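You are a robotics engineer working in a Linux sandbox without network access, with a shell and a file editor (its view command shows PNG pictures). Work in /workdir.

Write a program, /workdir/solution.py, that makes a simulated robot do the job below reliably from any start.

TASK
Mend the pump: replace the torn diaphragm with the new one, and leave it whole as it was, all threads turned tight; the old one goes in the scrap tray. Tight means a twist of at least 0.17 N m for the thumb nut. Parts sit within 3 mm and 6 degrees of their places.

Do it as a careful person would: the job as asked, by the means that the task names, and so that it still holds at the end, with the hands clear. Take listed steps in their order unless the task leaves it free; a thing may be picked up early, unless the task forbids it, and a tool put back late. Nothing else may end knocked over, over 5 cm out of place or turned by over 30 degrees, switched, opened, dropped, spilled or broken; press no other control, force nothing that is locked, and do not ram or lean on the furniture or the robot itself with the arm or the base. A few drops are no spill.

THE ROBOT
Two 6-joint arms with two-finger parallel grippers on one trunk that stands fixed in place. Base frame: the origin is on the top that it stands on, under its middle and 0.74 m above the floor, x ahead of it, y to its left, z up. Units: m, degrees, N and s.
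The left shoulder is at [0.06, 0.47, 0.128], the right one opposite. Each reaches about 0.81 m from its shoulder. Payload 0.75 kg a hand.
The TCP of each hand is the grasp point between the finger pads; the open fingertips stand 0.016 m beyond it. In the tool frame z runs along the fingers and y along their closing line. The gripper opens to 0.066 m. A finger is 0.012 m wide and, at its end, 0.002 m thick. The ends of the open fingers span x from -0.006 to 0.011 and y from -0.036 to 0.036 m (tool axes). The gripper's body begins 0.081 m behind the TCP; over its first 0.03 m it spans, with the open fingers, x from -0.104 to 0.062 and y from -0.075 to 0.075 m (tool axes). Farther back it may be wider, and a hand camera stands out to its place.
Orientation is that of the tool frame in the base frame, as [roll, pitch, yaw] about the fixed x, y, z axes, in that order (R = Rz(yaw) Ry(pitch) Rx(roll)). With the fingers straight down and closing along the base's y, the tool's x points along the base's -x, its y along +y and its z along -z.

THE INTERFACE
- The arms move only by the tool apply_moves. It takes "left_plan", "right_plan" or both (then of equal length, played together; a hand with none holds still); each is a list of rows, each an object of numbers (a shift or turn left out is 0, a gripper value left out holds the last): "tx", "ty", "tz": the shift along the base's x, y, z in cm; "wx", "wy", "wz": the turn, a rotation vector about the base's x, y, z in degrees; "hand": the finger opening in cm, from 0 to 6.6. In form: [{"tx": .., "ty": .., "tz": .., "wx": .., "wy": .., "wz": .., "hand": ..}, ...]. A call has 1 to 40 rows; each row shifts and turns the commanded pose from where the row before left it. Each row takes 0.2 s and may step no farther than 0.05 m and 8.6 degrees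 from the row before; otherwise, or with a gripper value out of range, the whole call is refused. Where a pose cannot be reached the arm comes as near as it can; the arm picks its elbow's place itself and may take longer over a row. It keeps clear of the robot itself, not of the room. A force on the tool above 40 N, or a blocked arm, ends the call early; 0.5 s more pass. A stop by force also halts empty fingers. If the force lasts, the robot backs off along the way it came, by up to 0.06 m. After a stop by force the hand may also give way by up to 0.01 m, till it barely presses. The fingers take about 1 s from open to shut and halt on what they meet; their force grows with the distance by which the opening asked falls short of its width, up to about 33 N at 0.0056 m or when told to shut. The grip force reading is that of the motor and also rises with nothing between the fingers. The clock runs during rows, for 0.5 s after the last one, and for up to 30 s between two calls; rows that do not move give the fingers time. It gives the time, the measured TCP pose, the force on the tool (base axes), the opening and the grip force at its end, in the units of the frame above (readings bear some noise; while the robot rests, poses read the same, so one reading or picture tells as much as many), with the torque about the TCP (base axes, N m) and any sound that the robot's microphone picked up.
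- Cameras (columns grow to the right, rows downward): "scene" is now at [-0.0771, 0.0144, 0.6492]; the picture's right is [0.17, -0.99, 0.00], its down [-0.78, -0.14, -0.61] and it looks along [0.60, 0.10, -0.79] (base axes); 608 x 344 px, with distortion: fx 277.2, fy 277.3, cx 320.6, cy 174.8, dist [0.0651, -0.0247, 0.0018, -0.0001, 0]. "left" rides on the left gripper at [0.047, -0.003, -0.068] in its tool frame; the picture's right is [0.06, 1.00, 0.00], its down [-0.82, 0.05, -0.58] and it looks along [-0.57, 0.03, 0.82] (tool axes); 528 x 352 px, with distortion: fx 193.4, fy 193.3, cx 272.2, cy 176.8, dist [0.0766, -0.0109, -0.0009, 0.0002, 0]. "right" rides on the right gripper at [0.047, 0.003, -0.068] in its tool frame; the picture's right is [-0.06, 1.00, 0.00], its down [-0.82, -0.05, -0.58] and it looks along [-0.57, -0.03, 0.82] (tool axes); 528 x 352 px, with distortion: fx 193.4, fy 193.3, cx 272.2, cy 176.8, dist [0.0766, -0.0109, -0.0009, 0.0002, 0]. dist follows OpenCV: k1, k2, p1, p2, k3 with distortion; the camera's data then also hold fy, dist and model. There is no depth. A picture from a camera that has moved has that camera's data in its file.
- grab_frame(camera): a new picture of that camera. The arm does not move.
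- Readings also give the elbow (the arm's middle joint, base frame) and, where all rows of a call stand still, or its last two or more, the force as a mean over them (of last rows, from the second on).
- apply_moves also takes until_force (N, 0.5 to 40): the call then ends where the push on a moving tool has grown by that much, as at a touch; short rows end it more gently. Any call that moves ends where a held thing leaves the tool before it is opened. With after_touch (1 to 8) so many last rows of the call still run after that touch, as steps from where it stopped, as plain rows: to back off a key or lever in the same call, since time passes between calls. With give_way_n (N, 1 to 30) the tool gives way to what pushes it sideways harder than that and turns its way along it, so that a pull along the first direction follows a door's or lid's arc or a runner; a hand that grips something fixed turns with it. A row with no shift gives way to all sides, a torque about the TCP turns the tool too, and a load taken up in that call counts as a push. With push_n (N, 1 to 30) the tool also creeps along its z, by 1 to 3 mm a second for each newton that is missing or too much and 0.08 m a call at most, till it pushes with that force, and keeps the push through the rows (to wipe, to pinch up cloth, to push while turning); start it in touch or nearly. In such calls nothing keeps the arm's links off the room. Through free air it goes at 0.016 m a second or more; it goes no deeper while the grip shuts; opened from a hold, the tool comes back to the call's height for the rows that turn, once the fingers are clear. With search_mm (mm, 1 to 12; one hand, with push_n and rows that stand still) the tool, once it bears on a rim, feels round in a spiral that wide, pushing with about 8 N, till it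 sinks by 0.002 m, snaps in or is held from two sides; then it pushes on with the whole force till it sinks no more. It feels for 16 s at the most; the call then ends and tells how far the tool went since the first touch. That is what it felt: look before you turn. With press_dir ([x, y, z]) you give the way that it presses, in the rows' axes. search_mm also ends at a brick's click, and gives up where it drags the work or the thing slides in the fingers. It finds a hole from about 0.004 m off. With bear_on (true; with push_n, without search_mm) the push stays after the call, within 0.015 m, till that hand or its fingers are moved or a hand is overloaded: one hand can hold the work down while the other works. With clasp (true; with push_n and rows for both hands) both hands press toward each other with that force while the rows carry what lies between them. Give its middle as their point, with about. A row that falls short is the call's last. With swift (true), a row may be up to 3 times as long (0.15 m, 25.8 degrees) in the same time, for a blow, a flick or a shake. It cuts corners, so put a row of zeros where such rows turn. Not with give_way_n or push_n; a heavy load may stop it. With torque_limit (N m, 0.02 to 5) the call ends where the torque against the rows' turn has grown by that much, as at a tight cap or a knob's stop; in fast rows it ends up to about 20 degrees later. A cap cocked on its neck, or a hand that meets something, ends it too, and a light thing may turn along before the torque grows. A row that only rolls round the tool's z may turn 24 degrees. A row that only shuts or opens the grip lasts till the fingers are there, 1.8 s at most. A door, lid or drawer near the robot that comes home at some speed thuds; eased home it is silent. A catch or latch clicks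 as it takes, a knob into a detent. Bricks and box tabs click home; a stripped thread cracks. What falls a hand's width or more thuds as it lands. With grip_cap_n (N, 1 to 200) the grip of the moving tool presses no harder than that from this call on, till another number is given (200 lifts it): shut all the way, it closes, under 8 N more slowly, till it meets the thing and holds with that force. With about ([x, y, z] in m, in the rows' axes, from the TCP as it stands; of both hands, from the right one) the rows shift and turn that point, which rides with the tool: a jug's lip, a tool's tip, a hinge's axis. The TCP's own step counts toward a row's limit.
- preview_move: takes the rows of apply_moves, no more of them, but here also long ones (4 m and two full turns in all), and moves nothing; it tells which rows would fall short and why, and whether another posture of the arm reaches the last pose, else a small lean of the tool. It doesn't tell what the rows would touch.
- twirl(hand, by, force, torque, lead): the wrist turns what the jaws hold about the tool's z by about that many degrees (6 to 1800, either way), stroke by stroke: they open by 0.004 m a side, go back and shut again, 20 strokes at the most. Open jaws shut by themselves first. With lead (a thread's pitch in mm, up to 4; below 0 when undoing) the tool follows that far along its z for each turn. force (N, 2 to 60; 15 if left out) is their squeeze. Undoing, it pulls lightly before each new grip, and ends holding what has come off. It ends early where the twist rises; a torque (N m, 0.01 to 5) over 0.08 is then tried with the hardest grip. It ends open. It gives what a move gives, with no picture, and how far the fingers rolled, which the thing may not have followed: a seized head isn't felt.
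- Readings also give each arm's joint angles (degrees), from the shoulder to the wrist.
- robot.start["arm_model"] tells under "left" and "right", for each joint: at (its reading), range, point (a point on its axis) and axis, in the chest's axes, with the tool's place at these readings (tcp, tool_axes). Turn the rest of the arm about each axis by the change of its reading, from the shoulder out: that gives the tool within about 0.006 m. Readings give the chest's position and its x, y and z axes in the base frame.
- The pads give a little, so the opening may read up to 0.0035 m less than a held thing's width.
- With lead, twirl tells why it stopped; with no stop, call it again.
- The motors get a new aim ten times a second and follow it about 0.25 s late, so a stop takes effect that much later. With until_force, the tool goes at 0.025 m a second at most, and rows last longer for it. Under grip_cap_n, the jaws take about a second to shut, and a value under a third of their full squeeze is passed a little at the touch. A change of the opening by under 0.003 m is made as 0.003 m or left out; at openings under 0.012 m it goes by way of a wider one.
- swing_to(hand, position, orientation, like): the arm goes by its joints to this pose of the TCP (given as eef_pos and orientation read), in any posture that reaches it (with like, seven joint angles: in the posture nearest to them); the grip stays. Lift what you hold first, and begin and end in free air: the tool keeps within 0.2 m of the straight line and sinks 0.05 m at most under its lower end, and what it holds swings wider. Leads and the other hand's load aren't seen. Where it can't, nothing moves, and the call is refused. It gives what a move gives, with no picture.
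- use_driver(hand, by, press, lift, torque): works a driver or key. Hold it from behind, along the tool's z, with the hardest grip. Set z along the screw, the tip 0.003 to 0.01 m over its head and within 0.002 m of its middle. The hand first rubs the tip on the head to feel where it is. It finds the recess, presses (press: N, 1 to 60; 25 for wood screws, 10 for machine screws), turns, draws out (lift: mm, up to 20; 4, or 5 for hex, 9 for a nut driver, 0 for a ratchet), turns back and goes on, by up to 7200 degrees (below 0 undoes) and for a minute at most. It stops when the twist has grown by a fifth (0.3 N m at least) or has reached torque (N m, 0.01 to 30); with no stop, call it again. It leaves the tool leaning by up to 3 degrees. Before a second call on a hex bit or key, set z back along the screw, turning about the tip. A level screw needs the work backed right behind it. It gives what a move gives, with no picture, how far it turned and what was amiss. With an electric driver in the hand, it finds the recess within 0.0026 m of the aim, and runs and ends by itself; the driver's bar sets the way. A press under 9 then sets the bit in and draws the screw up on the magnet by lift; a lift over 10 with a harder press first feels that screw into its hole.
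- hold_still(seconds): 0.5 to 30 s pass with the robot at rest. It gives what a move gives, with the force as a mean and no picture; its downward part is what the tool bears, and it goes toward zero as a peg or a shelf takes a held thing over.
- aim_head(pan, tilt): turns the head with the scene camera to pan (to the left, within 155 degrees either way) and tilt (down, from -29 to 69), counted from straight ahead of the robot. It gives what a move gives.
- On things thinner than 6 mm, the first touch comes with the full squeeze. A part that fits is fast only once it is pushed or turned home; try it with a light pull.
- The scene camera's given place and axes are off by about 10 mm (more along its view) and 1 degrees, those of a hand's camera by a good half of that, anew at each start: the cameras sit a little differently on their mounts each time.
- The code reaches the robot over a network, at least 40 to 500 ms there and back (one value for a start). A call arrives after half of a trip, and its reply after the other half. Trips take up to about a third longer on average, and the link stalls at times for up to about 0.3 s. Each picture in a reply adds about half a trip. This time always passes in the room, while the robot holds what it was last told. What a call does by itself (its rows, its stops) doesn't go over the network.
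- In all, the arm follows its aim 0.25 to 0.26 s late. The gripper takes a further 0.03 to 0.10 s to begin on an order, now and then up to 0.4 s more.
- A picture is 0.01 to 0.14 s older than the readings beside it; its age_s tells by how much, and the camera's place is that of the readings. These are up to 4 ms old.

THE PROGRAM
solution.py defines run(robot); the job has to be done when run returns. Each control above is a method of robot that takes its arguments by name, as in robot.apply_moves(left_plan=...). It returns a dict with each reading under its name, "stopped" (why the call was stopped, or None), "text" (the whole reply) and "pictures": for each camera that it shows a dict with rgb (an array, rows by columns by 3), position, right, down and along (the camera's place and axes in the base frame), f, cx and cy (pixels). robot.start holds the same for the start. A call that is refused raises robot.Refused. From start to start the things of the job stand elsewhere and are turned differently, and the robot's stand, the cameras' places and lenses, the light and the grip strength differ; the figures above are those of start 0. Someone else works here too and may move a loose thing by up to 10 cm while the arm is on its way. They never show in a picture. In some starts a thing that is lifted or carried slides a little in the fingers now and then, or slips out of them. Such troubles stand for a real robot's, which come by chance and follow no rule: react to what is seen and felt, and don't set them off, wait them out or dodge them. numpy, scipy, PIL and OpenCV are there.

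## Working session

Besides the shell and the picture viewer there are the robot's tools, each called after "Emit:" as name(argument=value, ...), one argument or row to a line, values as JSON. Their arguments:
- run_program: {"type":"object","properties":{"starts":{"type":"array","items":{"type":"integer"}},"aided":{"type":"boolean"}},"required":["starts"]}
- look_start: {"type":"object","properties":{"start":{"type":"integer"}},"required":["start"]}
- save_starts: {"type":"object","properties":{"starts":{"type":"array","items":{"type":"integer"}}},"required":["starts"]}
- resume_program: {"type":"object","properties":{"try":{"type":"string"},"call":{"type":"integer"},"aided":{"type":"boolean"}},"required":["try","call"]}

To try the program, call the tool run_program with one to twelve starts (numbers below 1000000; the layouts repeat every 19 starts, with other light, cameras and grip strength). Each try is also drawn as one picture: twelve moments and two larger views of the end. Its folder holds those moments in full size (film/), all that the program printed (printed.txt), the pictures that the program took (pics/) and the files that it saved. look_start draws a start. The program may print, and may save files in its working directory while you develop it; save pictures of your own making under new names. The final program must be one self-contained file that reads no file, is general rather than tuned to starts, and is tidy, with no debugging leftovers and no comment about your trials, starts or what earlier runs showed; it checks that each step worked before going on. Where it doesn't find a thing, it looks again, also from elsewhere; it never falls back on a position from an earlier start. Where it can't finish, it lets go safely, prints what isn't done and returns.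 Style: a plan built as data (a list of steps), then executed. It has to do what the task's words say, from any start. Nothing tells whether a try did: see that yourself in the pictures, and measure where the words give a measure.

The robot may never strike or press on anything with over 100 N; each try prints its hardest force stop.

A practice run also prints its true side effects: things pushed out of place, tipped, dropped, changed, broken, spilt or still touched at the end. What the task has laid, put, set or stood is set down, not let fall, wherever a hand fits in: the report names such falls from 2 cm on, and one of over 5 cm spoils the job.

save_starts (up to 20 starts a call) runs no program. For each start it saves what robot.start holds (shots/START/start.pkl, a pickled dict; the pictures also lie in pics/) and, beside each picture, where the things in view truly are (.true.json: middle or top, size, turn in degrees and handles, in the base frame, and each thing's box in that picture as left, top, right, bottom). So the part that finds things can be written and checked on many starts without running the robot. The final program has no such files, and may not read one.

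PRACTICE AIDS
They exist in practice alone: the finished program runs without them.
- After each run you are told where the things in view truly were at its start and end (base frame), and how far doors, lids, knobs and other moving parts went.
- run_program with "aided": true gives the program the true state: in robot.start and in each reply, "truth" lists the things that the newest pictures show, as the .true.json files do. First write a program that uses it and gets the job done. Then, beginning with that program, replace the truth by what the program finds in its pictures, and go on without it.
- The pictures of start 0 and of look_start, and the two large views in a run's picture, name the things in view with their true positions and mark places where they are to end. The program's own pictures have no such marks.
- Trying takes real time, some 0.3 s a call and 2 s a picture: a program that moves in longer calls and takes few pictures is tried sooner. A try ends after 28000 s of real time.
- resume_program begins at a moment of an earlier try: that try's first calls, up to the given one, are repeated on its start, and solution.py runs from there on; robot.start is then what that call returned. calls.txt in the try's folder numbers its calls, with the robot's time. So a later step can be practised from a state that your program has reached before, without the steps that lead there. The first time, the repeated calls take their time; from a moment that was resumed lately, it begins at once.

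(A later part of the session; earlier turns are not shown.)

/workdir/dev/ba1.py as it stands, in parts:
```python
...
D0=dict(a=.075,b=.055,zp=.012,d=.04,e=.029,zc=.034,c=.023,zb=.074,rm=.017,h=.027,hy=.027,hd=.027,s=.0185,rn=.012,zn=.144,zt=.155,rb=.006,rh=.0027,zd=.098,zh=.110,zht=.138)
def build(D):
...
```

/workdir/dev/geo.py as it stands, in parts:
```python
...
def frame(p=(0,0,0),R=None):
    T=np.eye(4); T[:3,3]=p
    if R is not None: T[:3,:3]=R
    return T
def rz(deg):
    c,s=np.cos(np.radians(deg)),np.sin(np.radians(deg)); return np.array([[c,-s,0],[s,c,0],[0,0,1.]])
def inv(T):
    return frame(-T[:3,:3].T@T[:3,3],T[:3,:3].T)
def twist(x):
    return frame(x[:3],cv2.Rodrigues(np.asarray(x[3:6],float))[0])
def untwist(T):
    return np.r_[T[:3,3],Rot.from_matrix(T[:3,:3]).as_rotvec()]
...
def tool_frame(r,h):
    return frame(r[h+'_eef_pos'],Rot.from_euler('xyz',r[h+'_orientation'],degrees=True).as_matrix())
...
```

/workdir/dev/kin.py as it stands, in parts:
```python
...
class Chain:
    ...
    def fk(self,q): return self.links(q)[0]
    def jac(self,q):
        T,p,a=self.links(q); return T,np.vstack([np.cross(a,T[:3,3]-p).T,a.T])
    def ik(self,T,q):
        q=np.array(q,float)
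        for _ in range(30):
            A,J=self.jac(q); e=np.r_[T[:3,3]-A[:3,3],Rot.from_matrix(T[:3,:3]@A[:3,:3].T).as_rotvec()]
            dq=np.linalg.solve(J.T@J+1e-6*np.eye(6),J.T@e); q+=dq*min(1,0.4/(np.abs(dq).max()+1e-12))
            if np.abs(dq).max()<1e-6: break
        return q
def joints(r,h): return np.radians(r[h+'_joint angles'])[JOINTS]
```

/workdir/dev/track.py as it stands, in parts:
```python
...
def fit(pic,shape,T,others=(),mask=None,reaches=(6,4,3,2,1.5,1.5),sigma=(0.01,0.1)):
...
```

View /tmp/m.png

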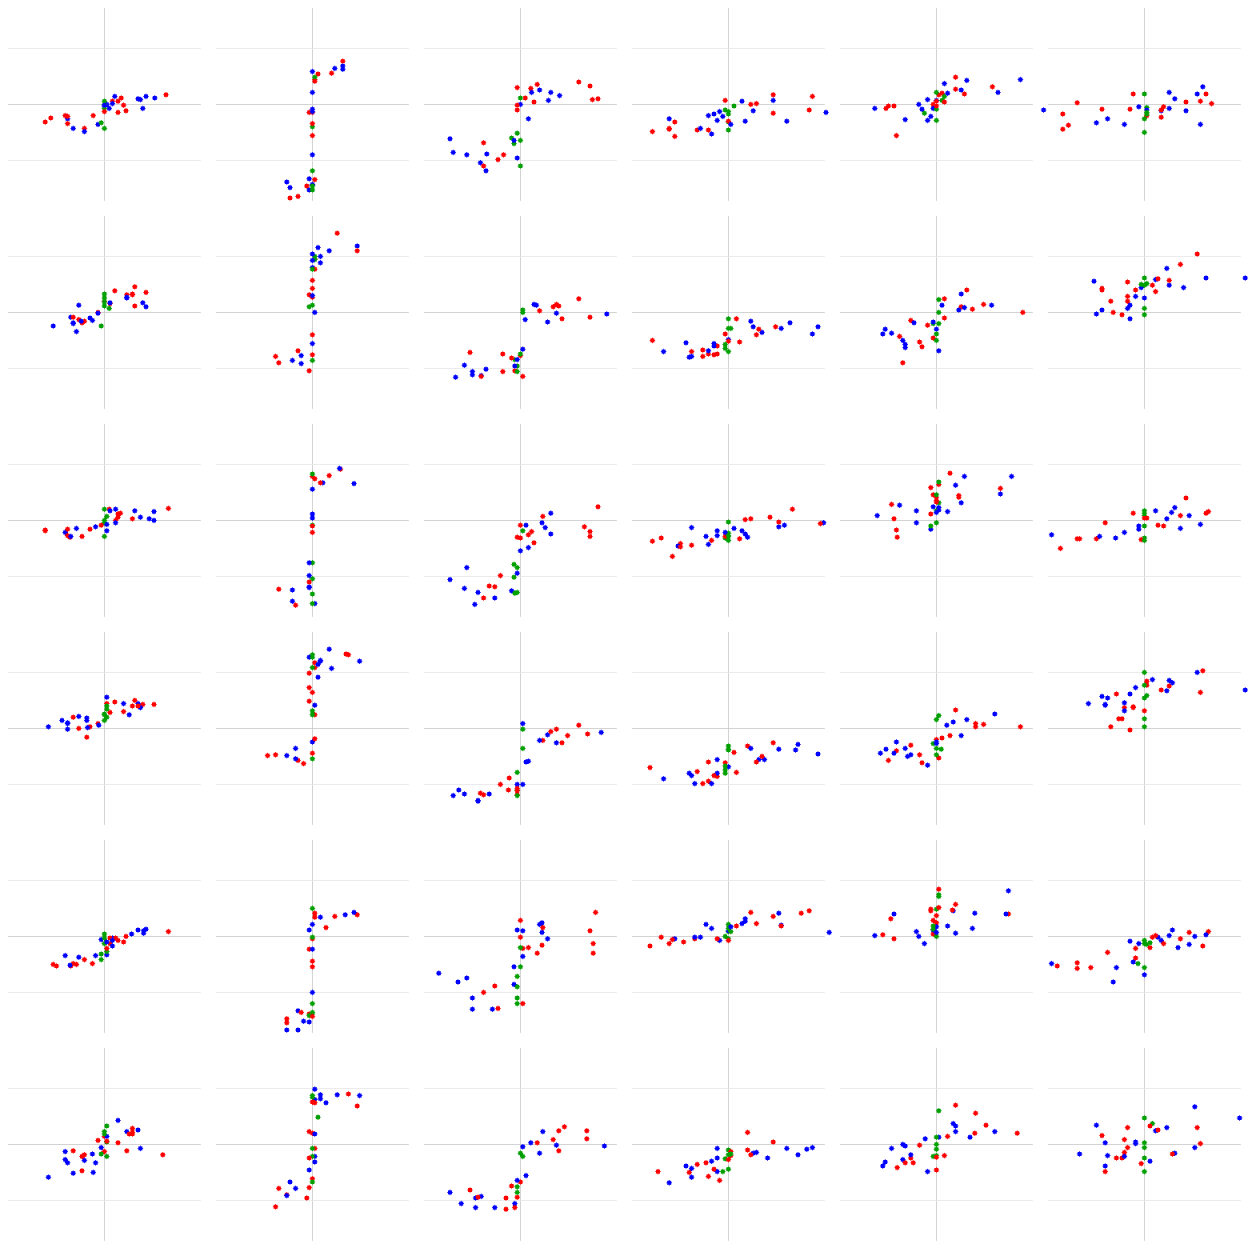

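```bash
cd /workdir/dev; cat > arm.py <<'EOF'
from kin import *
PLAY=np.radians([0.16,0.92,0.5,0.14,0.17,0.13])
def down(yaw,tilt=0):
    return rz(yaw)@cv2.Rodrigues(np.array([0,-np.radians(tilt),0]))[0]@np.diag([-1.,1,-1])
def rotvec(R): return Rot.from_matrix(R).as_rotvec()
def between(A,B,u):
    return frame(A[:3,3]+u*(B[:3,3]-A[:3,3]),cv2.Rodrigues(u*rotvec(B[:3,:3]@A[:3,:3].T))[0]@A[:3,:3])
class Arm:
    def __init__(self,robot,hand):
        self.robot,self.hand=robot,hand; st=robot.start
        self.chain=Chain(st,hand); self.dq=np.zeros(6); self.dc=np.zeros(6)
        self.mount0=frame([0.047,-0.003 if hand=='left' else 0.003,-0.068],Rot.from_euler('xyz',[-35.15,0,86.6 if hand=='left' else 93.4],degrees=True).as_matrix())
        self.read(st); self.qc=self.q.copy(); self.bias=np.zeros(6); self.log=[]
    def read(self,r):
        h=self.hand; q=joints(r,h); self.reply=r
        self.q=(q+self.chain.ik(tool_frame(r,h),q))/2
        self.gap=r[h+'_finger_gap']; self.force=np.array(r[h+'_force']); self.torque=np.array(r[h+'_torque'])
    @property
    def pose(self): return self.chain.fk(self.q+self.dq)
    @property
    def cam(self): return self.pose@self.mount0@twist(self.dc)
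    def rebase(self): self.qc=self.q+self.bias
    def send(self,path,grip=None,still=1,learn=True,**kw):
        rows=[]; prev=self.q; off=self.qc-self.q; T=self.chain.fk(self.qc); way=np.zeros(6); qc=self.qc; q_before=self.q
        ref=self.q.copy()
        for q in path:
            d=q-ref; moving=np.abs(d)>np.radians(0.03)
            way=np.where(moving,np.sign(d),way); ref=np.where(moving,q,ref)
            off=np.where(moving,self.bias+way*PLAY,off); qc=ref+off
            N=self.chain.fk(qc); rows.append(dict(zip(('tx','ty','tz','wx','wy','wz'),np.r_[(N[:3,3]-T[:3,3])*100,np.degrees(rotvec(N[:3,:3]@T[:3,:3].T))].tolist()))); T=N
        rows+=[{'tx':0.0} for _ in range(still)]
        if grip is not None:
            for r in rows: r['hand']=grip*100
        r=self.robot.apply_moves(**{self.hand+'_plan':rows},**kw); self.read(r); self.qc=qc
        if learn and not r['stopped']:
            o=self.qc-self.q; moved=(self.q-q_before)*way>np.radians(0.08)
            self.bias=np.where(moved|(np.abs(self.q-q_before)>0.03),self.bias+0.7*(o-way*PLAY-self.bias),np.clip(self.bias,o-PLAY,o+PLAY))
        return r
    def line(self,T,step=0.03,turn=6.5):
        A=self.pose; n=int(max(1,np.ceil(np.linalg.norm(T[:3,3]-A[:3,3])/step),np.ceil(np.degrees(np.linalg.norm(rotvec(T[:3,:3]@A[:3,:3].T)))/turn)))
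        q=self.q+self.dq; path=[]
        for k in range(n):
            q=self.chain.ik(between(A,T,(k+1)/n),q); path.append(q-self.dq)
        return path
    def move(self,T,step=0.03,**kw): return self.send(self.line(T,step),**kw)
    def miss(self,T):
        A=self.pose; return np.r_[(A[:3,3]-T[:3,3])*1e3,np.degrees(rotvec(A[:3,:3]@T[:3,:3].T))]
    def settle(self,T,tol=0.5,tries=5):
        for k in range(tries):
            e=self.miss(T)
            if np.linalg.norm(e[:2])<tol and abs(e[2])<2*tol and np.linalg.norm(e[3:])<0.4: break
            self.move(T)
        return k
    def shot(self,tag=''):
        r=self.robot.grab_frame(camera=self.hand); pic=r['pictures'][self.hand]
        self.log.append(dict(tag=tag,pic=dict(pic),q=self.q.copy(),gap=self.gap,st={k:v for k,v in self.reply.items() if k!='pictures'},truth=r.get('truth')))
        return pic
EOF
cd ..; cat > solution.py <<'EOF'
import sys; sys.path.insert(0,'/workdir/dev')
from arm import *
import pickle
np.set_printoptions(precision=2,suppress=True,linewidth=200)
def run(robot):
    st=robot.start; out={}
    c=np.array([t for t in st['truth'] if t['name']=='valve head'][0]['centre'])*[1,1,0]
    arms={h:Arm(robot,h) for h in ('left','right')}
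    for h,sg in (('left',1),('right',-1)):
        arms[h].move(frame([.3,sg*.45,.3],down(0)))
    for h,sg in (('left',1),('right',-1)):
        a=arms[h]; sh=np.array([.06,sg*.47,0]); az=np.degrees(np.arctan2(*(c-sh)[1::-1]))
        for yaw,back,z,tilt in ((0,.03,.24,0),(70,.03,.2,0),(50,.07,.17,25),(0,.08,.15,30),(-50,.06,.2,10),(-80,0.02,.2,0),(-20,.04,.19,0)):
            y=az+yaw*sg; d=np.array([np.cos(np.radians(y)),np.sin(np.radians(y)),0])
            T=frame(c-d*back+[0,0,z],down(y,tilt))
            q=a.chain.ik(T,a.q)
            if q[2]<0.3 or np.abs(untwist(inv(T)@a.chain.fk(q))).max()>1e-3: continue
            if back<.05 and a.pose[2,3]<.19: a.move(frame(a.pose[:3,3]+[0,0,.04],a.pose[:3,:3]))
            r=a.move(T); e0=a.miss(T); k=a.settle(T); print(h,e0,k,a.miss(T),np.degrees(a.bias),r['stopped']); a.shot('pump')
        a.move(frame([.2,sg*.25,.25],down(az))); a.move(frame([.2,sg*.25,.15],down(az)))
        for g in (.066,.04,.012):
            a.send([],grip=g,still=4); a.shot('gap')
        a.move(frame([.3,sg*.45,.3],down(0)),grip=.066)
        out[h]=a.log
    pickle.dump(dict(log=out,start=st),open('log.pkl','wb'))
EOF
```

```text
(no output)
```

Emit:
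run_program(
  starts=[11,12,15,18,16],
  aided=true,
)

```text
start 11: the program ran to its end; ended at 131 s after 106 calls; force stops 0; side effects: none; picture: runs/006_start11/film.png
truly, at the start (base frame, m): new diaphragm middle [0.08, -0.207, 0.006], turned -69.0 degrees; valve head middle [0.117, 0.06, 0.124], turned 45.0 degrees; thumb nut middle [0.117, 0.034, 0.146], turned 45.0 degrees; thumb nut middle [0.117, 0.086, 0.146], turned 45.0 degrees; torn diaphragm middle [0.117, 0.06, 0.104], turned 45.0 degrees; mend scrap top [0.322, 0.09, 0.004], turned 35.0 degrees; scrap tray middle [0.322, 0.09, 0.015], turned 35.0 degrees
truly, at the end (base frame, m): new diaphragm middle [0.08, -0.207, 0.006], turned -69.0 degrees; valve head middle [0.117, 0.06, 0.124], turned 45.0 degrees; thumb nut middle [0.117, 0.034, 0.146], turned 45.0 degrees; thumb nut middle [0.117, 0.086, 0.146], turned 45.0 degrees; torn diaphragm middle [0.117, 0.06, 0.104], turned 45.0 degrees; mend scrap top [0.322, 0.09, 0.004], turned 35.0 degrees
left [-3.18  0.72 -4.72  0.61  0.18 -0.09] 4 [0.65 0.31 0.02 0.03 0.   0.22] [ 0.28 -0.11 -0.09 -0.67 -0.42  0.06] None
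left [-0.92 -1.34 -3.34  0.12 -1.04 -0.31] 2 [ 0.3  -0.07  0.49 -0.15  0.05  0.02] [-0.42 -0.09 -0.48  0.43  0.42 -0.56] None
left [-1.06  2.57  1.71  0.38 -0.14  0.03] 4 [-0.91 -0.04  0.36 -0.12 -0.16 -0.26] [-0.68  0.22 -0.85  0.53  0.2  -0.63] None
left [ 1.09 -0.12  4.64 -0.22  0.93  0.12] 3 [-0.01 -0.29  0.51 -0.09 -0.25 -0.19] [ 0.33  0.26 -0.22 -1.47 -0.48  1.49] None
left [ 3.35 -0.81 -3.38  1.36  0.11  1.03] 4 [-0.09 -0.05 -0.14  0.09 -0.19 -0.2 ] [ 0.49 -0.82  0.59 -0.83 -1.56  0.6 ] None
left [-0.55 -0.81 -0.47  0.48 -0.06  0.21] 4 [-0.55  1.04  0.4   0.14  0.27 -0.33] [ 0.35 -1.46  1.17 -0.74 -2.15  0.48] None
left [-0.02 -0.13  0.5  -1.3  -0.13 -0.03] 4 [ 0.19  0.32 -0.28  0.28 -0.15 -0.05] [ 0.43 -0.71  0.38 -1.04 -0.6   0.63] None
right [-9.14  2.15 -6.76 -1.14  0.41 -0.08] 4 [ 0.19  0.05 -3.94 -0.39 -0.05 -0.1 ] [ 0.5  -0.97  0.53 -1.19 -0.97  0.01] None
right [-2.98 -0.31  4.11  1.64 -1.17  0.26] 4 [ 0.56  0.28 -2.23 -0.26  0.01 -0.08] [-0.24  0.75 -2.7   0.38  1.34 -0.23] None
right [-1.23  2.39  2.54 -0.12  0.3  -0.26] 2 [ 0.49 -0.04 -0.49 -0.   -0.35 -0.17] [-0.24  0.21 -1.31 -0.01  0.3  -0.14] None
right [ 2.25  0.37  3.96 -0.13  0.8   0.42] 3 [-0.03 -0.21 -0.03 -0.14 -0.08 -0.2 ] [ 0.43  0.34 -0.41 -2.67 -0.94  2.38] None
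right [ 6.88 -0.43 -3.76 -1.8  -0.99 -2.29] 4 [-0.99 -0.04  0.08 -0.28 -0.12 -0.06] [ 0.34 -1.53  1.87 -0.79 -2.99 -0.05] None
right [-0.68  4.57  1.21 -0.14  0.05  0.17] 4 [-0.42  1.02 -9.24 -0.98  0.19 -0.28] [ 0.29 -3.    4.74 -0.84 -4.65  0.14] None
right [-0.74 -4.12 -5.39  0.97  0.48  0.28] 4 [-0.14  0.27 -0.73  0.02  0.01 -0.03] [ 0.47 -0.78  0.85 -1.29 -1.68  0.31] None

start 12: the program ran to its end; ended at 130 s after 96 calls; force stops 0; side effects: none; picture: runs/006_start12/film.png
truly, at the start (base frame, m): new diaphragm middle [0.1, -0.087, 0.006], turned 55.0 degrees; valve head middle [0.117, 0.06, 0.124], turned 45.0 degrees; thumb nut middle [0.117, 0.034, 0.146], turned 45.0 degrees; thumb nut middle [0.117, 0.086, 0.146], turned 45.0 degrees; torn diaphragm middle [0.117, 0.06, 0.104], turned 45.0 degrees; mend scrap top [0.354, 0.168, 0.004], turned 22.0 degrees; scrap tray middle [0.354, 0.168, 0.015], turned 22.0 degrees
truly, at the end (base frame, m): new diaphragm middle [0.1, -0.087, 0.006], turned 55.0 degrees; valve head middle [0.117, 0.06, 0.124], turned 45.0 degrees; thumb nut middle [0.117, 0.034, 0.146], turned 45.0 degrees; thumb nut middle [0.117, 0.086, 0.146], turned 45.0 degrees; torn diaphragm middle [0.117, 0.06, 0.104], turned 45.0 degrees; mend scrap top [0.354, 0.168, 0.004], turned 22.0 degrees; scrap tray middle [0.354, 0.168, 0.015], turned 22.0 degrees
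left [-3.07 -1.44 -5.64  0.6   0.18  0.06] 4 [-0.4  -0.09  0.19  0.04 -0.09 -0.14] [-0.08 -0.47 -0.31 -0.3  -0.04 -0.14] None
left [-0.46  0.14 -1.49  0.25 -0.55 -0.25] 4 [ 0.64 -0.1   0.02 -0.07 -0.06 -0.19] [-0.35 -0.51 -0.34  0.63  0.08 -0.37] None
left [-0.63  1.23  0.27  0.13  0.36  0.04] 3 [-0.26 -0.14  0.41 -0.01  0.   -0.  ] [-0.44 -0.28 -0.54  0.32  0.02 -0.3 ] None
left [ 0.55 -0.04  3.18 -0.72  0.26  0.17] 4 [ 1.01 -0.48  3.52 -0.54  0.09  0.18] [ 0.19  0.26 -0.58 -0.66 -0.21  0.65] None
left [ 1.25 -1.32 -3.62  0.93  0.34  0.23] 4 [ 0.09  0.45 -0.03  0.08 -0.06  0.14] [ 0.3  -0.73 -0.06 -0.63 -0.74  0.48] None
left [-0.52 -1.27 -0.6   0.19  0.02  0.16] 3 [-0.42  0.07  0.34 -0.12  0.05 -0.24] [ 0.18 -1.2   0.37 -0.64 -1.15  0.27] None
left [-0.61  0.65  0.11 -1.1  -0.37 -0.25] 1 [ 0.48 -0.13  0.   -0.33  0.06  0.17] [ 0.15 -0.46 -0.55 -0.59  0.06  0.31] None
right [  0.15   0.28 -11.81  -0.83  -0.01  -0.45] 4 [ 0.29  0.68 -2.45 -0.27  0.03  0.11] [-0.02 -1.23 -0.7  -0.21  0.51  0.07] None
right [-1.07 -1.59  0.74 -0.55 -0.58  0.34] 4 [ 1.02  0.54  1.89  0.18 -0.16 -0.15] [-0.33 -1.53  0.53  0.74 -0.52 -0.1 ] None
right [-0.42 -1.98 -1.48 -0.21  0.18  0.1 ] 3 [ 0.3  -0.32  0.43  0.09 -0.05 -0.12] [-0.4  -0.85 -0.44  0.51 -0.04 -0.48] None
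right [ 0.27 -0.28  3.17  0.68  0.   -0.08] 2 [0.15 0.31 0.14 0.18 0.07 0.3 ] [-0.05 -0.38 -0.9  -0.46  0.63  0.64] None
right [ 1.12 -0.32 -1.74 -0.64  0.43 -0.76] 2 [-0.09  0.32 -0.85 -0.29 -0.05  0.04] [ 0.14 -1.39 -0.01 -0.56 -0.35  0.2 ] None
right [-0.44 -0.05  2.56  0.36 -0.   -0.14] 1 [-0.47 -0.1   0.72 -0.29  0.08  0.06] [ 0.12 -1.56  0.77 -0.64 -0.91  0.09] None
right [ 0.47 -0.86 -3.31  0.05 -0.48  0.09] 4 [-0.65 -1.49 -0.7  -0.5   0.34  0.03] [-0.02 -0.64 -0.59 -0.25  0.29  0.05] None

start 15: the program ran to its end; ended at 135 s after 101 calls; force stops 0; side effects: none; picture: runs/006_start15/film.png
truly, at the start (base frame, m): new diaphragm middle [0.112, -0.061, 0.006], turned -49.0 degrees; valve head middle [0.117, 0.06, 0.124], turned 45.0 degrees; thumb nut middle [0.117, 0.034, 0.146], turned 45.0 degrees; thumb nut middle [0.117, 0.086, 0.146], turned 45.0 degrees; torn diaphragm middle [0.117, 0.06, 0.104], turned 45.0 degrees; mend scrap top [0.363, 0.161, 0.004], turned 41.0 degrees; scrap tray middle [0.363, 0.161, 0.015], turned 41.0 degrees
truly, at the end (base frame, m): new diaphragm middle [0.112, -0.061, 0.006], turned -49.0 degrees; valve head middle [0.117, 0.06, 0.124], turned 45.0 degrees; thumb nut middle [0.117, 0.034, 0.146], turned 45.0 degrees; thumb nut middle [0.117, 0.086, 0.146], turned 45.0 degrees; torn diaphragm middle [0.117, 0.06, 0.104], turned 45.0 degrees; mend scrap top [0.363, 0.161, 0.004], turned 41.0 degrees; scrap tray middle [0.363, 0.161, 0.015], turned 41.0 degrees
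left [-1.8   0.17 -5.38  0.56  0.17  0.01] 3 [-0.03 -0.05  0.47 -0.22 -0.03  0.11] [ 0.22 -0.26 -0.47 -0.48  0.18  0.11] None
left [-0.77  0.97 -2.06  0.64 -0.83 -0.36] 2 [0.04 0.05 0.3  0.   0.12 0.01] [-0.33 -0.62 -0.25  0.43  0.04 -0.33] None
left [-0.    1.84  1.64  0.01  0.23 -0.16] 1 [-0.11  0.32  0.3  -0.19 -0.11  0.16] [-0.37 -0.21 -0.49  0.36 -0.03 -0.32] None
left [-0.04  1.09  3.08 -0.56  0.6   0.27] 4 [-0.72  1.04 -2.76  0.15 -0.17 -0.21] [ 0.16  0.29 -0.59 -1.15 -0.05  0.94] None
left [ 3.65 -0.2  -2.73  1.35  0.14  0.81] 4 [ 0.29  1.02 -1.19  0.23  0.09  0.18] [ 0.25 -0.73  0.23 -0.8  -1.    0.35] None
left [ 0.12 -1.08 -0.51  0.5   0.04  0.16] 4 [-0.21  0.11  0.07 -0.05  0.    0.06] [ 0.25 -1.11  0.56 -0.78 -1.38  0.27] None
left [ 0.76  0.89  0.5  -1.09 -0.28 -0.29] 4 [ 0.16  0.3  -1.81  0.14  0.06  0.16] [ 0.25 -0.29 -0.49 -0.72 -0.13  0.36] None
right [-0.24  3.2  -9.11 -0.6   0.36  0.11] 4 [ 0.07  1.06 -3.26 -0.21  0.22 -0.05] [-0.11 -0.79 -0.83  0.07  0.58 -0.  ] None
right [-0.34 -0.62 -2.5  -0.78 -0.81 -0.09] 4 [0.67 0.11 4.64 0.5  0.12 0.04] [-0.38 -1.49  0.4   0.67 -0.65  0.01] None
right [-1.18 -1.26 -0.73  0.18  0.34 -0.25] 4 [ 0.14  0.42 -1.12 -0.06  0.2  -0.03] [-0.41 -1.25 -0.08  0.57 -0.46 -0.46] None
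right [ 1.27 -0.38  4.82  1.15  0.22 -0.47] 1 [ 0.04 -0.09  0.72  0.1  -0.16  0.08] [-0.27 -0.59 -0.42  0.49  0.09 -0.58] None
right [ 0.75  0.62 -1.34 -0.06  0.91  0.18] 4 [ 0.12 -0.46  0.35 -0.22 -0.19  0.18] [ 0.03 -1.12  0.08 -0.46 -0.39  0.05] None
right [ 0.29  1.65  0.66 -0.06  0.44 -0.27] 4 [ 0.15  0.39  2.87  0.41 -0.02 -0.18] [ 0.15 -2.06  2.14 -0.86 -1.56  0.03] None
right [ 0.03 -2.26 -5.12  0.21 -0.7   0.05] 2 [ 0.13 -0.31  0.82  0.33 -0.13  0.01] [-0.22 -0.69 -0.5  -0.15  0.52 -0.18] None

start 18: the program ran to its end; ended at 133 s after 108 calls; force stops 0; side effects: none; picture: runs/006_start18/film.png
truly, at the start (base frame, m): new diaphragm middle [0.233, -0.119, 0.006], turned -122.0 degrees; valve head middle [0.117, 0.06, 0.124], turned 45.0 degrees; thumb nut middle [0.117, 0.034, 0.146], turned 45.0 degrees; thumb nut middle [0.117, 0.086, 0.146], turned 45.0 degrees; torn diaphragm middle [0.117, 0.06, 0.104], turned 45.0 degrees; mend scrap top [0.383, 0.136, 0.004], turned 68.0 degrees; scrap tray middle [0.383, 0.136, 0.015], turned 68.0 degrees
truly, at the end (base frame, m): new diaphragm middle [0.233, -0.119, 0.006], turned -122.0 degrees; valve head middle [0.117, 0.06, 0.124], turned 45.0 degrees; thumb nut middle [0.117, 0.034, 0.146], turned 45.0 degrees; thumb nut middle [0.117, 0.086, 0.146], turned 45.0 degrees; torn diaphragm middle [0.117, 0.06, 0.104], turned 45.0 degrees; mend scrap top [0.383, 0.136, 0.004], turned 68.0 degrees; scrap tray middle [0.383, 0.136, 0.015], turned 68.0 degrees
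left [-0.76 -1.12 -3.1   0.47  0.07  0.  ] 4 [ 0.07  0.67 -0.48  0.41  0.16  0.1 ] [-0.03 -0.26 -0.2  -0.46  0.17 -0.05] None
left [ 1.43  1.49 -1.09  0.68 -1.08 -0.22] 4 [ 0.05  0.14 -0.67  0.1   0.07  0.26] [-0.57 -0.67  0.11  0.72 -0.3  -0.59] None
left [ 0.29  2.14  0.46  0.08  0.32 -0.19] 4 [-0.08 -0.21 -0.09  0.06  0.09  0.25] [-0.55 -0.3  -0.35  0.53 -0.23 -0.56] None
left [ 1.1   0.86  5.26 -1.09  0.41  0.32] 4 [-0.08 -1.03 -1.6   0.22  0.39 -0.17] [ 0.16  0.13 -0.25 -0.94 -0.26  0.78] None
left [ 1.89 -0.29 -1.68  0.92  0.15  0.61] 2 [ 0.28  0.11  0.03 -0.1  -0.12 -0.19] [ 0.46 -0.54  0.16 -0.97 -1.1   0.34] None
left [ 0.42 -2.79  0.36  0.21 -0.02  0.  ] 4 [-0.82  0.48 -1.47  0.24  0.08 -0.2 ] [ 0.4  -1.15  0.79 -0.78 -1.51  0.45] None
left [-1.25  0.8  -0.34 -0.89 -0.02 -0.44] 4 [ 0.24  0.82 -1.39  0.23 -0.04 -0.1 ] [ 0.36 -0.4  -0.16 -0.71 -0.29  0.61] None
right [-5.36  3.71 -5.46 -0.69  0.36  0.17] 4 [ 0.07 -0.43  2.14  0.03  0.04 -0.07] [ 0.41 -0.69  1.   -1.17 -1.01  0.14] None
right [-3.08 -2.41 -3.59 -0.16 -1.4   0.16] 4 [-0.24  0.22  0.5   0.01 -0.12  0.15] [-0.28  0.26 -1.16  0.25  0.67 -0.01] None
right [-0.42 -1.82 -4.96 -0.8   0.33 -0.07] 1 [-0.31 -0.39  0.3   0.15 -0.03 -0.1 ] [-0.28  0.17 -1.54 -0.01  0.69 -0.09] None
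right [ 2.09 -0.02  4.01 -0.39  1.1   0.25] 4 [ 0.19  1.22  2.89  0.03  0.1  -0.12] [ 0.57  0.34 -0.18 -2.31 -1.02  2.28] None
right [ 3.71  0.99 -5.26 -1.69 -0.52 -2.01] 4 [ 0.73  1.1   0.58  0.46 -0.14 -0.01] [ 0.49 -1.61  1.18 -1.18 -1.95  0.27] None
right [-2.79  0.98  6.66 -0.13 -0.4   0.13] 4 [-0.48 -1.35 -1.18 -0.43 -0.09  0.24] [ 0.18 -3.36  4.92 -0.92 -4.78  0.17] None
right [-1.06 -4.94 -4.11  0.97  0.36  0.23] 4 [ 0.34 -0.53 -5.79 -0.8  -0.04  0.16] [ 0.42 -0.72  0.32 -1.23 -1.28  0.38] None

start 16: the program crashed; ended at 33 s after 27 calls; force stops 0; side effects: none; picture: runs/006_start16/film.png
truly, at the start (base frame, m): new diaphragm middle [0.276, -0.174, 0.006], turned 122.0 degrees; valve head middle [0.09, -0.075, 0.124], turned 90.0 degrees; thumb nut middle [0.108, -0.094, 0.146], turned 90.0 degrees; thumb nut middle [0.071, -0.057, 0.146], turned 90.0 degrees; torn diaphragm middle [0.09, -0.075, 0.104], turned 90.0 degrees; mend scrap top [0.136, 0.101, 0.004], turned 91.0 degrees
truly, at the end (base frame, m): new diaphragm middle [0.276, -0.174, 0.006], turned 122.0 degrees; valve head middle [0.09, -0.075, 0.124], turned 90.0 degrees; thumb nut middle [0.108, -0.094, 0.146], turned 90.0 degrees; thumb nut middle [0.071, -0.057, 0.146], turned 90.0 degrees; torn diaphragm middle [0.09, -0.075, 0.104], turned 90.0 degrees; mend scrap top [0.136, 0.101, 0.004], turned 91.0 degrees; scrap tray middle [0.136, 0.101, 0.015], turned 91.0 degrees; repair leaflet middle [-0.188, -0.237, 0.133], turned 64.0 degrees
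left [ -2.23  -2.67 -12.09   0.84  -0.24   0.27] 4 [-0.27 -0.37  0.4  -0.38 -0.02  0.02] [-0.15 -0.58 -1.4   0.03  0.92 -0.21] None
left [-0.45 -0.75  1.9   0.06 -0.57 -0.22] 4 [ 0.63  1.22  6.37 -0.48 -0.04  0.07] [-0.36 -0.79 -1.29  0.73  0.49  0.03] None
left [ 13.2  -11.49  13.62   2.88   6.75   6.85] 4 [ 13.41 -11.24  14.56   2.28   6.4    6.78] [ 21.42 -23.97  55.66 -35.22 -45.02   2.92] None
Traceback (most recent call last):
  File "solution.py", line 19, in run
    r=a.move(T); e0=a.miss(T); k=a.settle(T); print(h,e0,k,a.miss(T),np.degrees(a.bias),r['stopped']); a.shot('pump')
                                 ~~~~~~~~^^^
  File "/workdir/dev/arm.py", line 52, in settle
    self.move(T)
    ~~~~~~~~~^^^
  File "/workdir/dev/arm.py", line 45, in move
    def move(self,T,step=0.03,**kw): return self.send(self.line(T,step),**kw)
                                            ~~~~~~~~~^^^^^^^^^^^^^^^^^^^^^^^^
  File "/workdir/dev/arm.py", line 34, in send
    r=self.robot.apply_moves(**{self.hand+'_plan':rows},**kw); self.read(r); self.qc=qc
Refused: row 1 steps farther than a row can; nothing moved
```

```bash
cd /workdir/dev; cat > t3.py <<'EOF'
import pickle
from kin import *
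np.set_printoptions(precision=2,suppress=True,linewidth=200)
for s in (0,12,16):
    d=pickle.load(open(f'/workdir/runs/005_start{s}/log.pkl','rb')); L=d['log']; ch=Chain(d['start'],d['h'])
    for seg in (L[1:38],L[40:77]):
        qc=np.degrees([l['qc'] for l in seg]); q=np.degrees([(l['q']+ch.ik(l['T'],l['q']))/2 for l in seg])
        tau=np.array([ch.jac(l['q'])[1].T@np.r_[l['F'],l['M']] for l in seg]); o=qc-q
        still=np.array([l['tag']=='still' for l in seg])
        K=[];R=[];Z=[];R2=[]
        for j in range(6):
            p=np.polyfit(o[:,j],tau[:,j],1); r=tau[:,j]-np.polyval(p,o[:,j]); K.append(p[0]);R.append(r.std());Z.append(-p[1]/p[0]);R2.append(r[still].std())
        print(s,'K',np.array(K),'res',np.array(R),'still',np.array(R2),'zero at',np.array(Z))
        if s==12 and seg[0] is L[1]:
            for k in range(1,len(seg)): print(seg[k]['tag'][:2],'dq',q[k]-q[k-1],'o',o[k],'tau',tau[k])
EOF
python3 t3.py
```

```text
0 K [-0.44 -0.29 -1.87 -0.01 -0.19 -0.01] res [0.17 0.53 0.52 0.1  0.62 0.02] still [0.13 0.54 0.8  0.08 0.59 0.02] zero at [-0.04  0.25 -0.33  1.61 -0.59 -0.5 ]
0 K [-0.37 -0.31 -1.79 -0.14  0.1   0.  ] res [0.15 0.4  0.46 0.1  0.51 0.02] still [0.19 0.28 0.23 0.13 0.42 0.02] zero at [ 0.13  0.68 -0.44 -0.38 -0.85 -0.24]
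12 K [-0.3  -0.34 -1.85 -0.15 -0.2  -0.05] res [0.18 0.56 0.5  0.1  0.61 0.02] still [0.14 0.48 0.55 0.07 0.59 0.02] zero at [-0.1   0.09 -0.61 -0.34 -0.11 -0.24]
n1 dq [ 0.39 -0.02 -0.69 -1.71  0.8   1.27] o [-0.   -0.78 -0.97 -0.44  0.39  0.09] tau [ 0.01  0.75  0.75  0.06  0.09 -0.02]
st dq [ 0.02 -0.04 -0.1  -0.14  0.02  0.03] o [-0.02 -0.75 -0.87 -0.31  0.37  0.07] tau [-0.07  0.87  1.03  0.06  0.24  0.02]
n3 dq [ 0.08  0.43  1.    3.42  0.19 -3.27] o [-0.19  0.66  0.15 -0.05  0.19 -0.3 ] tau [ 0.09 -0.51 -0.53 -0.   -0.17 -0.02]
n1 dq [ 0.49 -0.56  0.79 -2.67  0.    1.47] o [ 0.07 -1.56  0.1  -0.41  0.37  0.39] tau [ 0.09 -0.09 -1.4   0.04 -1.09 -0.04]
n3 dq [-1.36 -0.01 -1.88 -0.43 -0.25  0.8 ] o [-0.24  0.   -0.83 -0.19 -0.15  0.01] tau [-0.2   0.94  1.68 -0.    0.82  0.04]
n1 dq [ 0.62 -0.04  2.84  3.27 -0.22 -0.04] o [ 0.09 -0.11  0.21 -0.03  0.13  0.06] tau [-0.22 -0.62 -0.98 -0.14 -0.31 -0.  ]
n3 dq [ 0.34  0.01 -2.01 -0.73 -0.67 -0.94] o [-0.03 -0.1  -1.23 -0.34  0.16 -0.36] tau [ 0.15  1.11  1.57  0.03  0.68 -0.03]
st dq [ 0.01  0.03 -0.25 -0.04  0.02  0.01] o [-0.04 -0.14 -0.98 -0.3   0.14 -0.37] tau [ 0.31  0.57  1.28  0.13  0.72 -0.01]
n1 dq [-0.51  0.99  2.32 -1.29 -0.01 -0.45] o [-0.14  0.87 -0.1  -0.46  0.33  0.12] tau [ 0.14 -0.54 -0.64  0.1  -0.16 -0.  ]
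n3 dq [ 0.15 -0.13 -0.91  1.8  -1.28  1.1 ] o [ 0.04 -1.2  -1.36 -0.13  0.23  0.23] tau [-0.03  0.82  0.89 -0.07  0.33 -0.02]
n1 dq [-1.28  0.04  0.38 -2.42  2.27 -1.68] o [-0.21  0.74 -0.16 -0.31  0.56 -0.35] tau [-0.16 -0.7  -0.65 -0.05 -0.19 -0.01]
n3 dq [ 0.35 -0.7  -0.29  2.02 -2.11 -0.23] o [ 0.2  -1.29 -1.21 -0.1   0.08 -0.14] tau [-0.2   0.84  0.85 -0.16  0.23 -0.02]
n1 dq [ 0.2  -0.03 -1.27 -0.58 -0.08  2.22] o [ 0.2  -1.07 -1.38 -0.39  0.43  0.12] tau [-0.03  0.91  0.8  -0.01  0.13  0.  ]
st dq [ 0.02 -0.04 -0.08 -0.04 -0.02  0.02] o [ 0.18 -1.03 -1.3  -0.35  0.45  0.1 ] tau [-0.19  0.8   0.55 -0.08  0.01 -0.01]
n3 dq [-0.34  1.04  0.29 -1.78  0.96  0.97] o [-0.1   0.9  -0.49 -0.47  0.81  0.16] tau [ 0.07 -0.94 -0.69  0.01 -0.1  -0.03]
n1 dq [0.52 0.3  0.26 0.84 0.14 0.5 ] o [ 0.1   0.65 -0.21 -0.03  0.63 -0.07] tau [-0.2  -0.51 -0.45 -0.12 -0.08 -0.03]
n3 dq [ 1.56 -0.1   0.95  0.46  0.1  -0.7 ] o [ 0.06 -1.23 -0.13 -0.2   0.17 -0.2 ] tau [ 0.5  -0.45 -1.93  0.27 -1.13 -0.  ]
n1 dq [-1.28  0.01 -0.    1.51 -1.52 -0.07] o [-0.26 -0.14 -0.31  0.03  0.03 -0.36] tau [-0.19 -0.31 -0.8  -0.11 -0.36  0.01]
n3 dq [ 1.12 -0.01 -1.62  0.02  2.71  0.36] o [ 0.15  0.81 -1.48 -0.26  0.79  0.2 ] tau [ 0.14  0.49  1.64  0.01  0.87 -0.03]
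st dq [ 0.08  0.01 -0.21 -0.02  0.1   0.03] o [ 0.08  0.8  -1.27 -0.24  0.68  0.17] tau [-0.01  0.52  1.65 -0.04  0.86 -0.  ]
n1 dq [-2.06  0.11  2.47 -0.11 -1.55 -2.39] o [-0.2   0.71 -0.24 -0.3   0.22 -0.34] tau [ 0.42 -0.77 -0.91  0.24 -0.22  0.  ]
n3 dq [ 1.77 -0.05 -1.41 -1.29 -0.21  2.3 ] o [-0.    0.56 -1.32 -0.14  0.28  0.15] tau [-0.48  0.19  1.5  -0.24  1.1  -0.03]
n1 dq [-2.07  0.05  0.44 -1.74  0.56 -2.98] o [-0.22 -0.25 -0.37 -0.44  0.83 -0.53] tau [ 0.1  -0.18 -1.34  0.06 -0.97  0.05]
n3 dq [ 1.77 -0.08  1.12 -0.04  0.71 -0.25] o [ 0.16 -1.05 -0.23 -0.25  0.61 -0.07] tau [-0.23 -0.05 -1.26 -0.15 -0.99  0.  ]
n1 dq [-0.8  -0.02  0.05  1.76 -1.48  0.73] o [-0.28 -1.36 -0.13 -0.03 -0.25 -0.1 ] tau [ 0.06  0.14 -1.1   0.05 -0.83 -0.  ]
st dq [-0.01 -0.03  0.07  0.01 -0.21 -0.01] o [-0.27 -1.33 -0.21 -0.04 -0.04 -0.09] tau [ 0.14 -0.23 -1.44  0.03 -0.85 -0.02]
n3 dq [ 1.3  -0.69 -2.54 -0.67  0.97  1.32] o [ 0.07 -1.46 -1.03 -0.46  0.3  -0.16] tau [-0.13  0.96  0.7  -0.06 -0.08 -0.05]
n1 dq [-0.07 -0.01 -0.09  0.35  0.81  0.07] o [-0.1  -0.12 -0.29 -0.32  0.42  0.05] tau [-0.27 -0.15 -0.34 -0.16 -0.24 -0.02]
n3 dq [ 0.19 -0.09  0.82  0.7   0.32 -1.57] o [ 0.16 -0.8  -0.06 -0.29  0.22 -0.3 ] tau [-0.09 -0.07 -0.8  -0.06 -0.64  0.01]
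n1 dq [-1.21  0.58 -0.86  0.65 -1.37  2.33] o [-0.29  0.79 -1.23 -0.02 -0.14  0.11] tau [ 0.12  0.49  1.58  0.04  1.05 -0.03]
n3 dq [-1.18  0.12 -0.17 -0.47 -0.68 -0.02] o [-0.3  -1.51 -0.93 -0.23 -0.03 -0.38] tau [-0.03  0.58  0.28  0.03 -0.04  0.03]
st dq [-0.01 -0.01 -0.11  0.03  0.01 -0.01] o [-0.3  -1.5  -0.81 -0.26 -0.04 -0.37] tau [ 0.01  0.72  0.4   0.04 -0.04  0.02]
n1 dq [ 2.25 -1.16  2.49 -1.99 -0.15 -1.44] o [ 0.25 -1.29 -0.16 -0.65  0.54 -0.02] tau [-0.19  0.07 -1.41 -0.1  -1.16  0.02]
n3 dq [-0.97  1.43  0.06  0.61 -0.04  1.66] o [-0.14  0.68 -0.58 -0.26  0.14  0.06] tau [ 0.08 -0.25  0.17  0.    0.32 -0.03]
n1 dq [ 1.01 -0.06 -1.13  2.29  0.02 -2.35] o [ 0.02 -1.13 -1.17  0.2   0.31 -0.32] tau [-0.12  1.37  1.28 -0.13  0.21  0.03]
n3 dq [0.08 0.01 0.19 0.21 2.28 1.99] o [-0.06  0.06 -0.06 -0.16  0.47 -0.05] tau [-0.04 -0.57 -0.92 -0.03 -0.46 -0.05]
12 K [-0.57 -0.26 -2.04  0.01  0.18 -0.01] res [0.16 0.42 0.45 0.1  0.53 0.03] still [0.16 0.37 0.35 0.12 0.49 0.03] zero at [ 0.16  1.05 -0.55  1.27 -0.6   1.12]
16 K [-0.58 -0.32 -1.5  -0.07 -0.23 -0.03] res [0.15 0.49 0.62 0.1  0.61 0.02] still [0.15 0.41 0.57 0.05 0.59 0.02] zero at [-0.39 -0.24 -0.49 -0.58 -0.23 -0.32]
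16 K [-0.34 -0.26 -1.87 -0.06  0.05 -0.02] res [0.19 0.43 0.41 0.13 0.49 0.03] still [0.22 0.26 0.2  0.13 0.4  0.03] zero at [-0.06  0.63 -0.36 -0.23 -1.82  0.28]
```

```bash
cd /workdir/dev; cat > t3.py <<'EOF'
import pickle
from kin import *
np.set_printoptions(precision=2,suppress=True,linewidth=200)
RR=[];FF=[]
for s in (0,12,16):
    d=pickle.load(open(f'/workdir/runs/005_start{s}/log.pkl','rb')); L=d['log']; ch=Chain(d['start'],d['h'])
    for seg in (L[1:38],L[40:77]):
        qc=np.degrees([l['qc'] for l in seg]); q=np.degrees([(l['q']+ch.ik(l['T'],l['q']))/2 for l in seg])
        o=(qc-q)[1:]; dq=np.diff(q,axis=0); R=np.full(o.shape,np.nan); P=[]
        ns=np.array([l['tag']!='still' for l in seg[1:]])
        for j in range(6):
            m=(abs(dq[:,j])>.15)&ns; A=np.c_[np.ones(m.sum()),np.sign(dq[m,j]),dq[m,j]]
            p=np.linalg.lstsq(A,o[m,j],rcond=None)[0]; R[m,j]=o[m,j]-A@p; P.append(p)
        P=np.array(P); print(s,'w',P[:,1],'slope',P[:,2],'sd',np.nanstd(R,0)); RR.append(R)
        F=np.array([np.r_[l['F'],l['M']] for l in seg[1:]]); A=np.c_[np.ones(len(F)),F]
        print('    o from wrench: res',np.array([(o[:,j]-A@np.linalg.lstsq(A,o[:,j],rcond=None)[0]).std() for j in range(6)]))
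        if s==12:
            A=np.c_[np.ones(len(F)),o]; C=np.linalg.lstsq(A,F,rcond=None)[0]; print(C.T,(F-A@C).std(0)); print(ch.jac(seg[0]['q'])[1])
R=np.vstack(RR); M=np.ma.masked_invalid(R)
print(np.ma.corrcoef(M.T)); print([float(np.ma.corrcoef(M[1:,j],M[:-1,j])[0,1]) for j in range(6)])
EOF
python3 t3.py
```

```text
0 w [ 0.16  1.02  0.51  0.09  0.17 -0.02] slope [0.02 0.09 0.02 0.04 0.04 0.07] sd [0.09 0.08 0.17 0.14 0.14 0.15]
    o from wrench: res [0.15 0.28 0.17 0.15 0.15 0.18]
0 w [0.15 0.88 0.46 0.2  0.29 0.18] slope [ 0.05  0.11  0.04 -0.01 -0.01  0.03] sd [0.1  0.11 0.13 0.1  0.17 0.21]
    o from wrench: res [0.19 0.2  0.17 0.14 0.16 0.25]
12 w [0.13 1.07 0.47 0.04 0.09 0.03] slope [0.03 0.01 0.05 0.07 0.11 0.09] sd [0.07 0.11 0.18 0.11 0.2  0.14]
    o from wrench: res [0.13 0.27 0.21 0.13 0.17 0.18]
[[ 0.31  0.13 -0.34  0.51  0.79  0.78  0.31]
 [-1.46  1.58  2.12 -4.47  0.38 -2.45  0.68]
 [ 1.39 -0.92  0.28  2.9   0.26  0.72  0.37]
 [ 0.08  0.04  0.01 -0.03  0.06 -0.26 -0.01]
 [-0.02 -0.08 -0.   -0.01 -0.11 -0.05  0.03]
 [-0.02 -0.03 -0.01 -0.   -0.    0.01 -0.04]] [0.4  1.01 0.78 0.05 0.02 0.02]
[[-0.41  0.01 -0.03 -0.2  -0.03  0.  ]
 [-0.06 -0.07  0.21 -0.03  0.2  -0.  ]
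 [-0.   -0.41 -0.3   0.   -0.   -0.  ]
 [ 0.    0.99  0.99 -0.14  0.99  0.  ]
 [ 0.    0.14  0.14  0.99  0.14  0.  ]
 [-1.    0.    0.    0.03 -0.    1.  ]]
12 w [0.12 0.86 0.34 0.14 0.26 0.22] slope [ 0.03  0.    0.11  0.04 -0.   -0.01] sd [0.08 0.08 0.14 0.12 0.13 0.17]
    o from wrench: res [0.13 0.28 0.17 0.16 0.15 0.25]
[[ 1.34  0.95 -0.81  2.2  -0.46  0.13  0.03]
 [-3.54  2.46  1.79 -3.9   0.6  -1.4  -0.22]
 [-0.06 -1.06  1.14  1.88  0.19 -0.54  1.03]
 [-0.11 -0.06  0.02 -0.02 -0.03 -0.26  0.05]
 [-0.1  -0.03  0.02 -0.   -0.1  -0.17 -0.01]
 [-0.03 -0.04 -0.    0.   -0.09 -0.01 -0.04]] [0.65 0.75 0.59 0.05 0.03 0.02]
[[-0.27 -0.02 -0.16 -0.15 -0.09  0.  ]
 [-0.14  0.04  0.31 -0.08  0.18 -0.  ]
 [-0.   -0.3  -0.27  0.   -0.    0.  ]
 [ 0.    0.89  0.89 -0.4   0.89 -0.  ]
 [ 0.    0.46  0.46  0.78  0.46  0.01]
 [-1.    0.   -0.    0.48 -0.    1.  ]]
16 w [0.13 0.82 0.43 0.12 0.01 0.12] slope [0.1  0.13 0.03 0.03 0.09 0.06] sd [0.06 0.09 0.25 0.11 0.2  0.14]
    o from wrench: res [0.14 0.33 0.2  0.13 0.17 0.21]
16 w [0.17 0.82 0.54 0.12 0.2  0.01] slope [ 0.03  0.03 -0.01  0.04  0.05  0.09] sd [0.18 0.11 0.14 0.14 0.2  0.24]
    o from wrench: res [0.22 0.22 0.17 0.16 0.17 0.28]
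[[1.0 0.11858452159475556 -0.16405664006390847 -0.5669491116965635 0.25185806272700106 0.6634363080378691]
 [0.11858452159475556 1.0 -0.4873068094577938 -0.18440208098716326 0.36898590090549027 0.03690391938669398]
 [-0.16405664006390847 -0.4873068094577938 1.0 -0.013728728171454315 -0.7590353943473975 -0.04066758385592661]
 [-0.5669491116965635 -0.18440208098716326 -0.013728728171454315 1.0 -0.10964914394043941 -0.341610552944326]
 [0.25185806272700106 0.36898590090549027 -0.7590353943473975 -0.10964914394043941 1.0 0.20898166919165045]
 [0.6634363080378691 0.03690391938669398 -0.04066758385592661 -0.341610552944326 0.20898166919165045 0.9999999999999998]]
[0.23743245744461958, -0.23902214330921673, 0.26297026304774435, -0.04445189639185633, 0.2342666176415438, -0.04281936812199232]
```

```bash
cd /workdir/dev; cat > t4.py <<'EOF'
import pickle
from arm import *
from ba1 import *
from scipy.optimize import least_squares
np.set_printoptions(precision=2,suppress=True,linewidth=200)
D=dict(D0,a=.0745,b=.0545,zc=.036,c=.024,zb=.074,zh=.1087,e=.0295,zt=.1545); S=build(D)
class R: pass
out=[]
rng=np.random.default_rng(0)
def fmask2(pic):
    m=np.zeros(pic['rgb'].shape[:2],np.uint8)
    cv2.fillPoly(m,[np.array([(218,122),(221,158),(140,352),(0,352),(0,160)]),np.array([(326,122),(321,162),(392,352),(528,352),(528,160)])],1)
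    return m
for s in (11,12,15,18):
    d=pickle.load(open(f'/workdir/runs/006_start{s}/log.pkl','rb')); r=R(); r.start=d['start']
    for h in ('left','right'):
        a=Arm(r,h); L=[l for l in d['log'][h] if l['tag']=='pump']
        model=lambda x,l: a.chain.fk(l['q']+x[:6])@a.mount0@twist(x[6:12])
        Tp=lambda x: frame([.117+x[12],.06+x[13],0],rz(45+np.degrees(x[14])))
        sig=np.r_[[.03]*6,[.004]*3,[.01]*3,.0004,.0004,.004]
        Ts={}; x=np.zeros(15)
        for it in range(4):
            for k,l in enumerate(L):
                best=None
                for j in range(40 if it==0 and k==0 else 6 if it<2 else 1):
                    e=rng.normal(size=15)*sig*(1 if not Ts else .25)*(j>0)
                    T,q,I=fit(l['pic'],S,inv(model(x+e,l))@Tp(x),mask=fmask2(l['pic']),reaches=(10,8,6,4,3,2,1.5,1.5))
                    if best is None or q>best[1]: best=(T,q,I)
                    if q>.72: break
                l['Q']=best[1]
                if best[1]>.65: Ts[k]=best[0]
                else: Ts.pop(k,None)
                if Ts and (it==0 or k==len(L)-1):
                    res=lambda x: np.r_[np.concatenate([untwist(inv(model(x,L[k]))@Tp(x)@inv(Ts[k]))/np.r_[[.0007]*3,[.003]*3] for k in Ts]),x/sig]
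                    o=least_squares(res,x,loss='soft_l1'); x=o.x
        e=np.array([untwist(inv(model(x,L[k]))@Tp(x)@inv(Ts[k])) for k in Ts])
        print(s,h,'dq',np.degrees(x[:6]),'cam',x[6:9]*1e3,np.degrees(x[9:12]),'Q',np.array([l['Q'] for l in L]),'rms',e[:,:3].std(0)*1e3,np.degrees(e[:,3:].std(0)))
        out.append(dict(s=s,h=h,x=x,Ts=Ts,L=L,G=[l for l in d['log'][h] if l['tag']=='gap'],start=d['start']))
pickle.dump(out,open('t4.pkl','wb'))
EOF
time python3 t4.py
```

```text
11 left dq [ 0.66  0.41 -1.   -3.62  1.36 -1.42] cam [ 2.8   6.49 -8.16] [ 0.17 -0.23 -0.05] Q [0.81 0.81 0.89 0.77 0.9  0.79 0.78] rms [0.65 0.76 0.68] [0.12 0.19 0.07]
11 right dq [-0.36 -0.33  0.09  0.39  0.45 -1.36] cam [-1.26 -5.44 -0.43] [-0.15 -0.24 -0.31] Q [0.79 0.79 0.86 0.85 0.94 0.86 0.81] rms [0.22 0.33 0.49] [0.07 0.1  0.09]
12 left dq [ 0.58 -0.39  0.95  1.7  -2.8  -1.46] cam [-0.4  -2.67 -6.9 ] [-0.23  0.43  0.57] Q [0.78 0.78 0.85 0.82 0.86 0.78 0.85] rms [0.36 0.65 0.46] [0.14 0.12 0.15]
12 right dq [-0.76 -1.33  0.53  2.93 -0.69  2.19] cam [-0.98  0.62  5.36] [-0.46  0.47  0.76] Q [0.81 0.78 0.84 0.81 0.87 0.8  0.79] rms [0.54 0.81 0.92] [0.12 0.23 0.1 ]
15 left dq [ 0.61 -0.22 -0.01  1.73 -2.23  2.42] cam [ 1.49 -2.58  0.41] [-0.65  0.22 -0.07] Q [0.82 0.82 0.79 0.8  0.82 0.76 0.85] rms [0.61 0.33 0.27] [0.12 0.15 0.12]
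15 right dq [ 0.67  0.62 -0.51 -2.77  0.93 -0.17] cam [-5.85 -3.18 -6.45] [0.19 0.5  0.37] Q [0.85 0.86 0.83 0.87 0.93 0.9  0.81] rms [0.36 0.58 0.74] [0.12 0.05 0.09]
18 left dq [-0.96 -0.51  0.07  1.86  0.7   1.6 ] cam [-3.35 -5.23 -4.7 ] [ 0.01 -0.39 -0.41] Q [0.79 0.81 0.79 0.78 0.85 0.84 0.86] rms [0.26 0.53 0.42] [0.11 0.13 0.05]
18 right dq [-0.65 -0.47  0.63  1.05  0.24  3.04] cam [-0.41  2.01  3.14] [0.03 0.15 0.37] Q [0.84 0.8  0.86 0.85 0.95 0.86 0.8 ] rms [0.21 0.16 0.44] [0.08 0.09 0.07]
real	0m15.762s
user	0m15.112s
sys	0m0.576s
```

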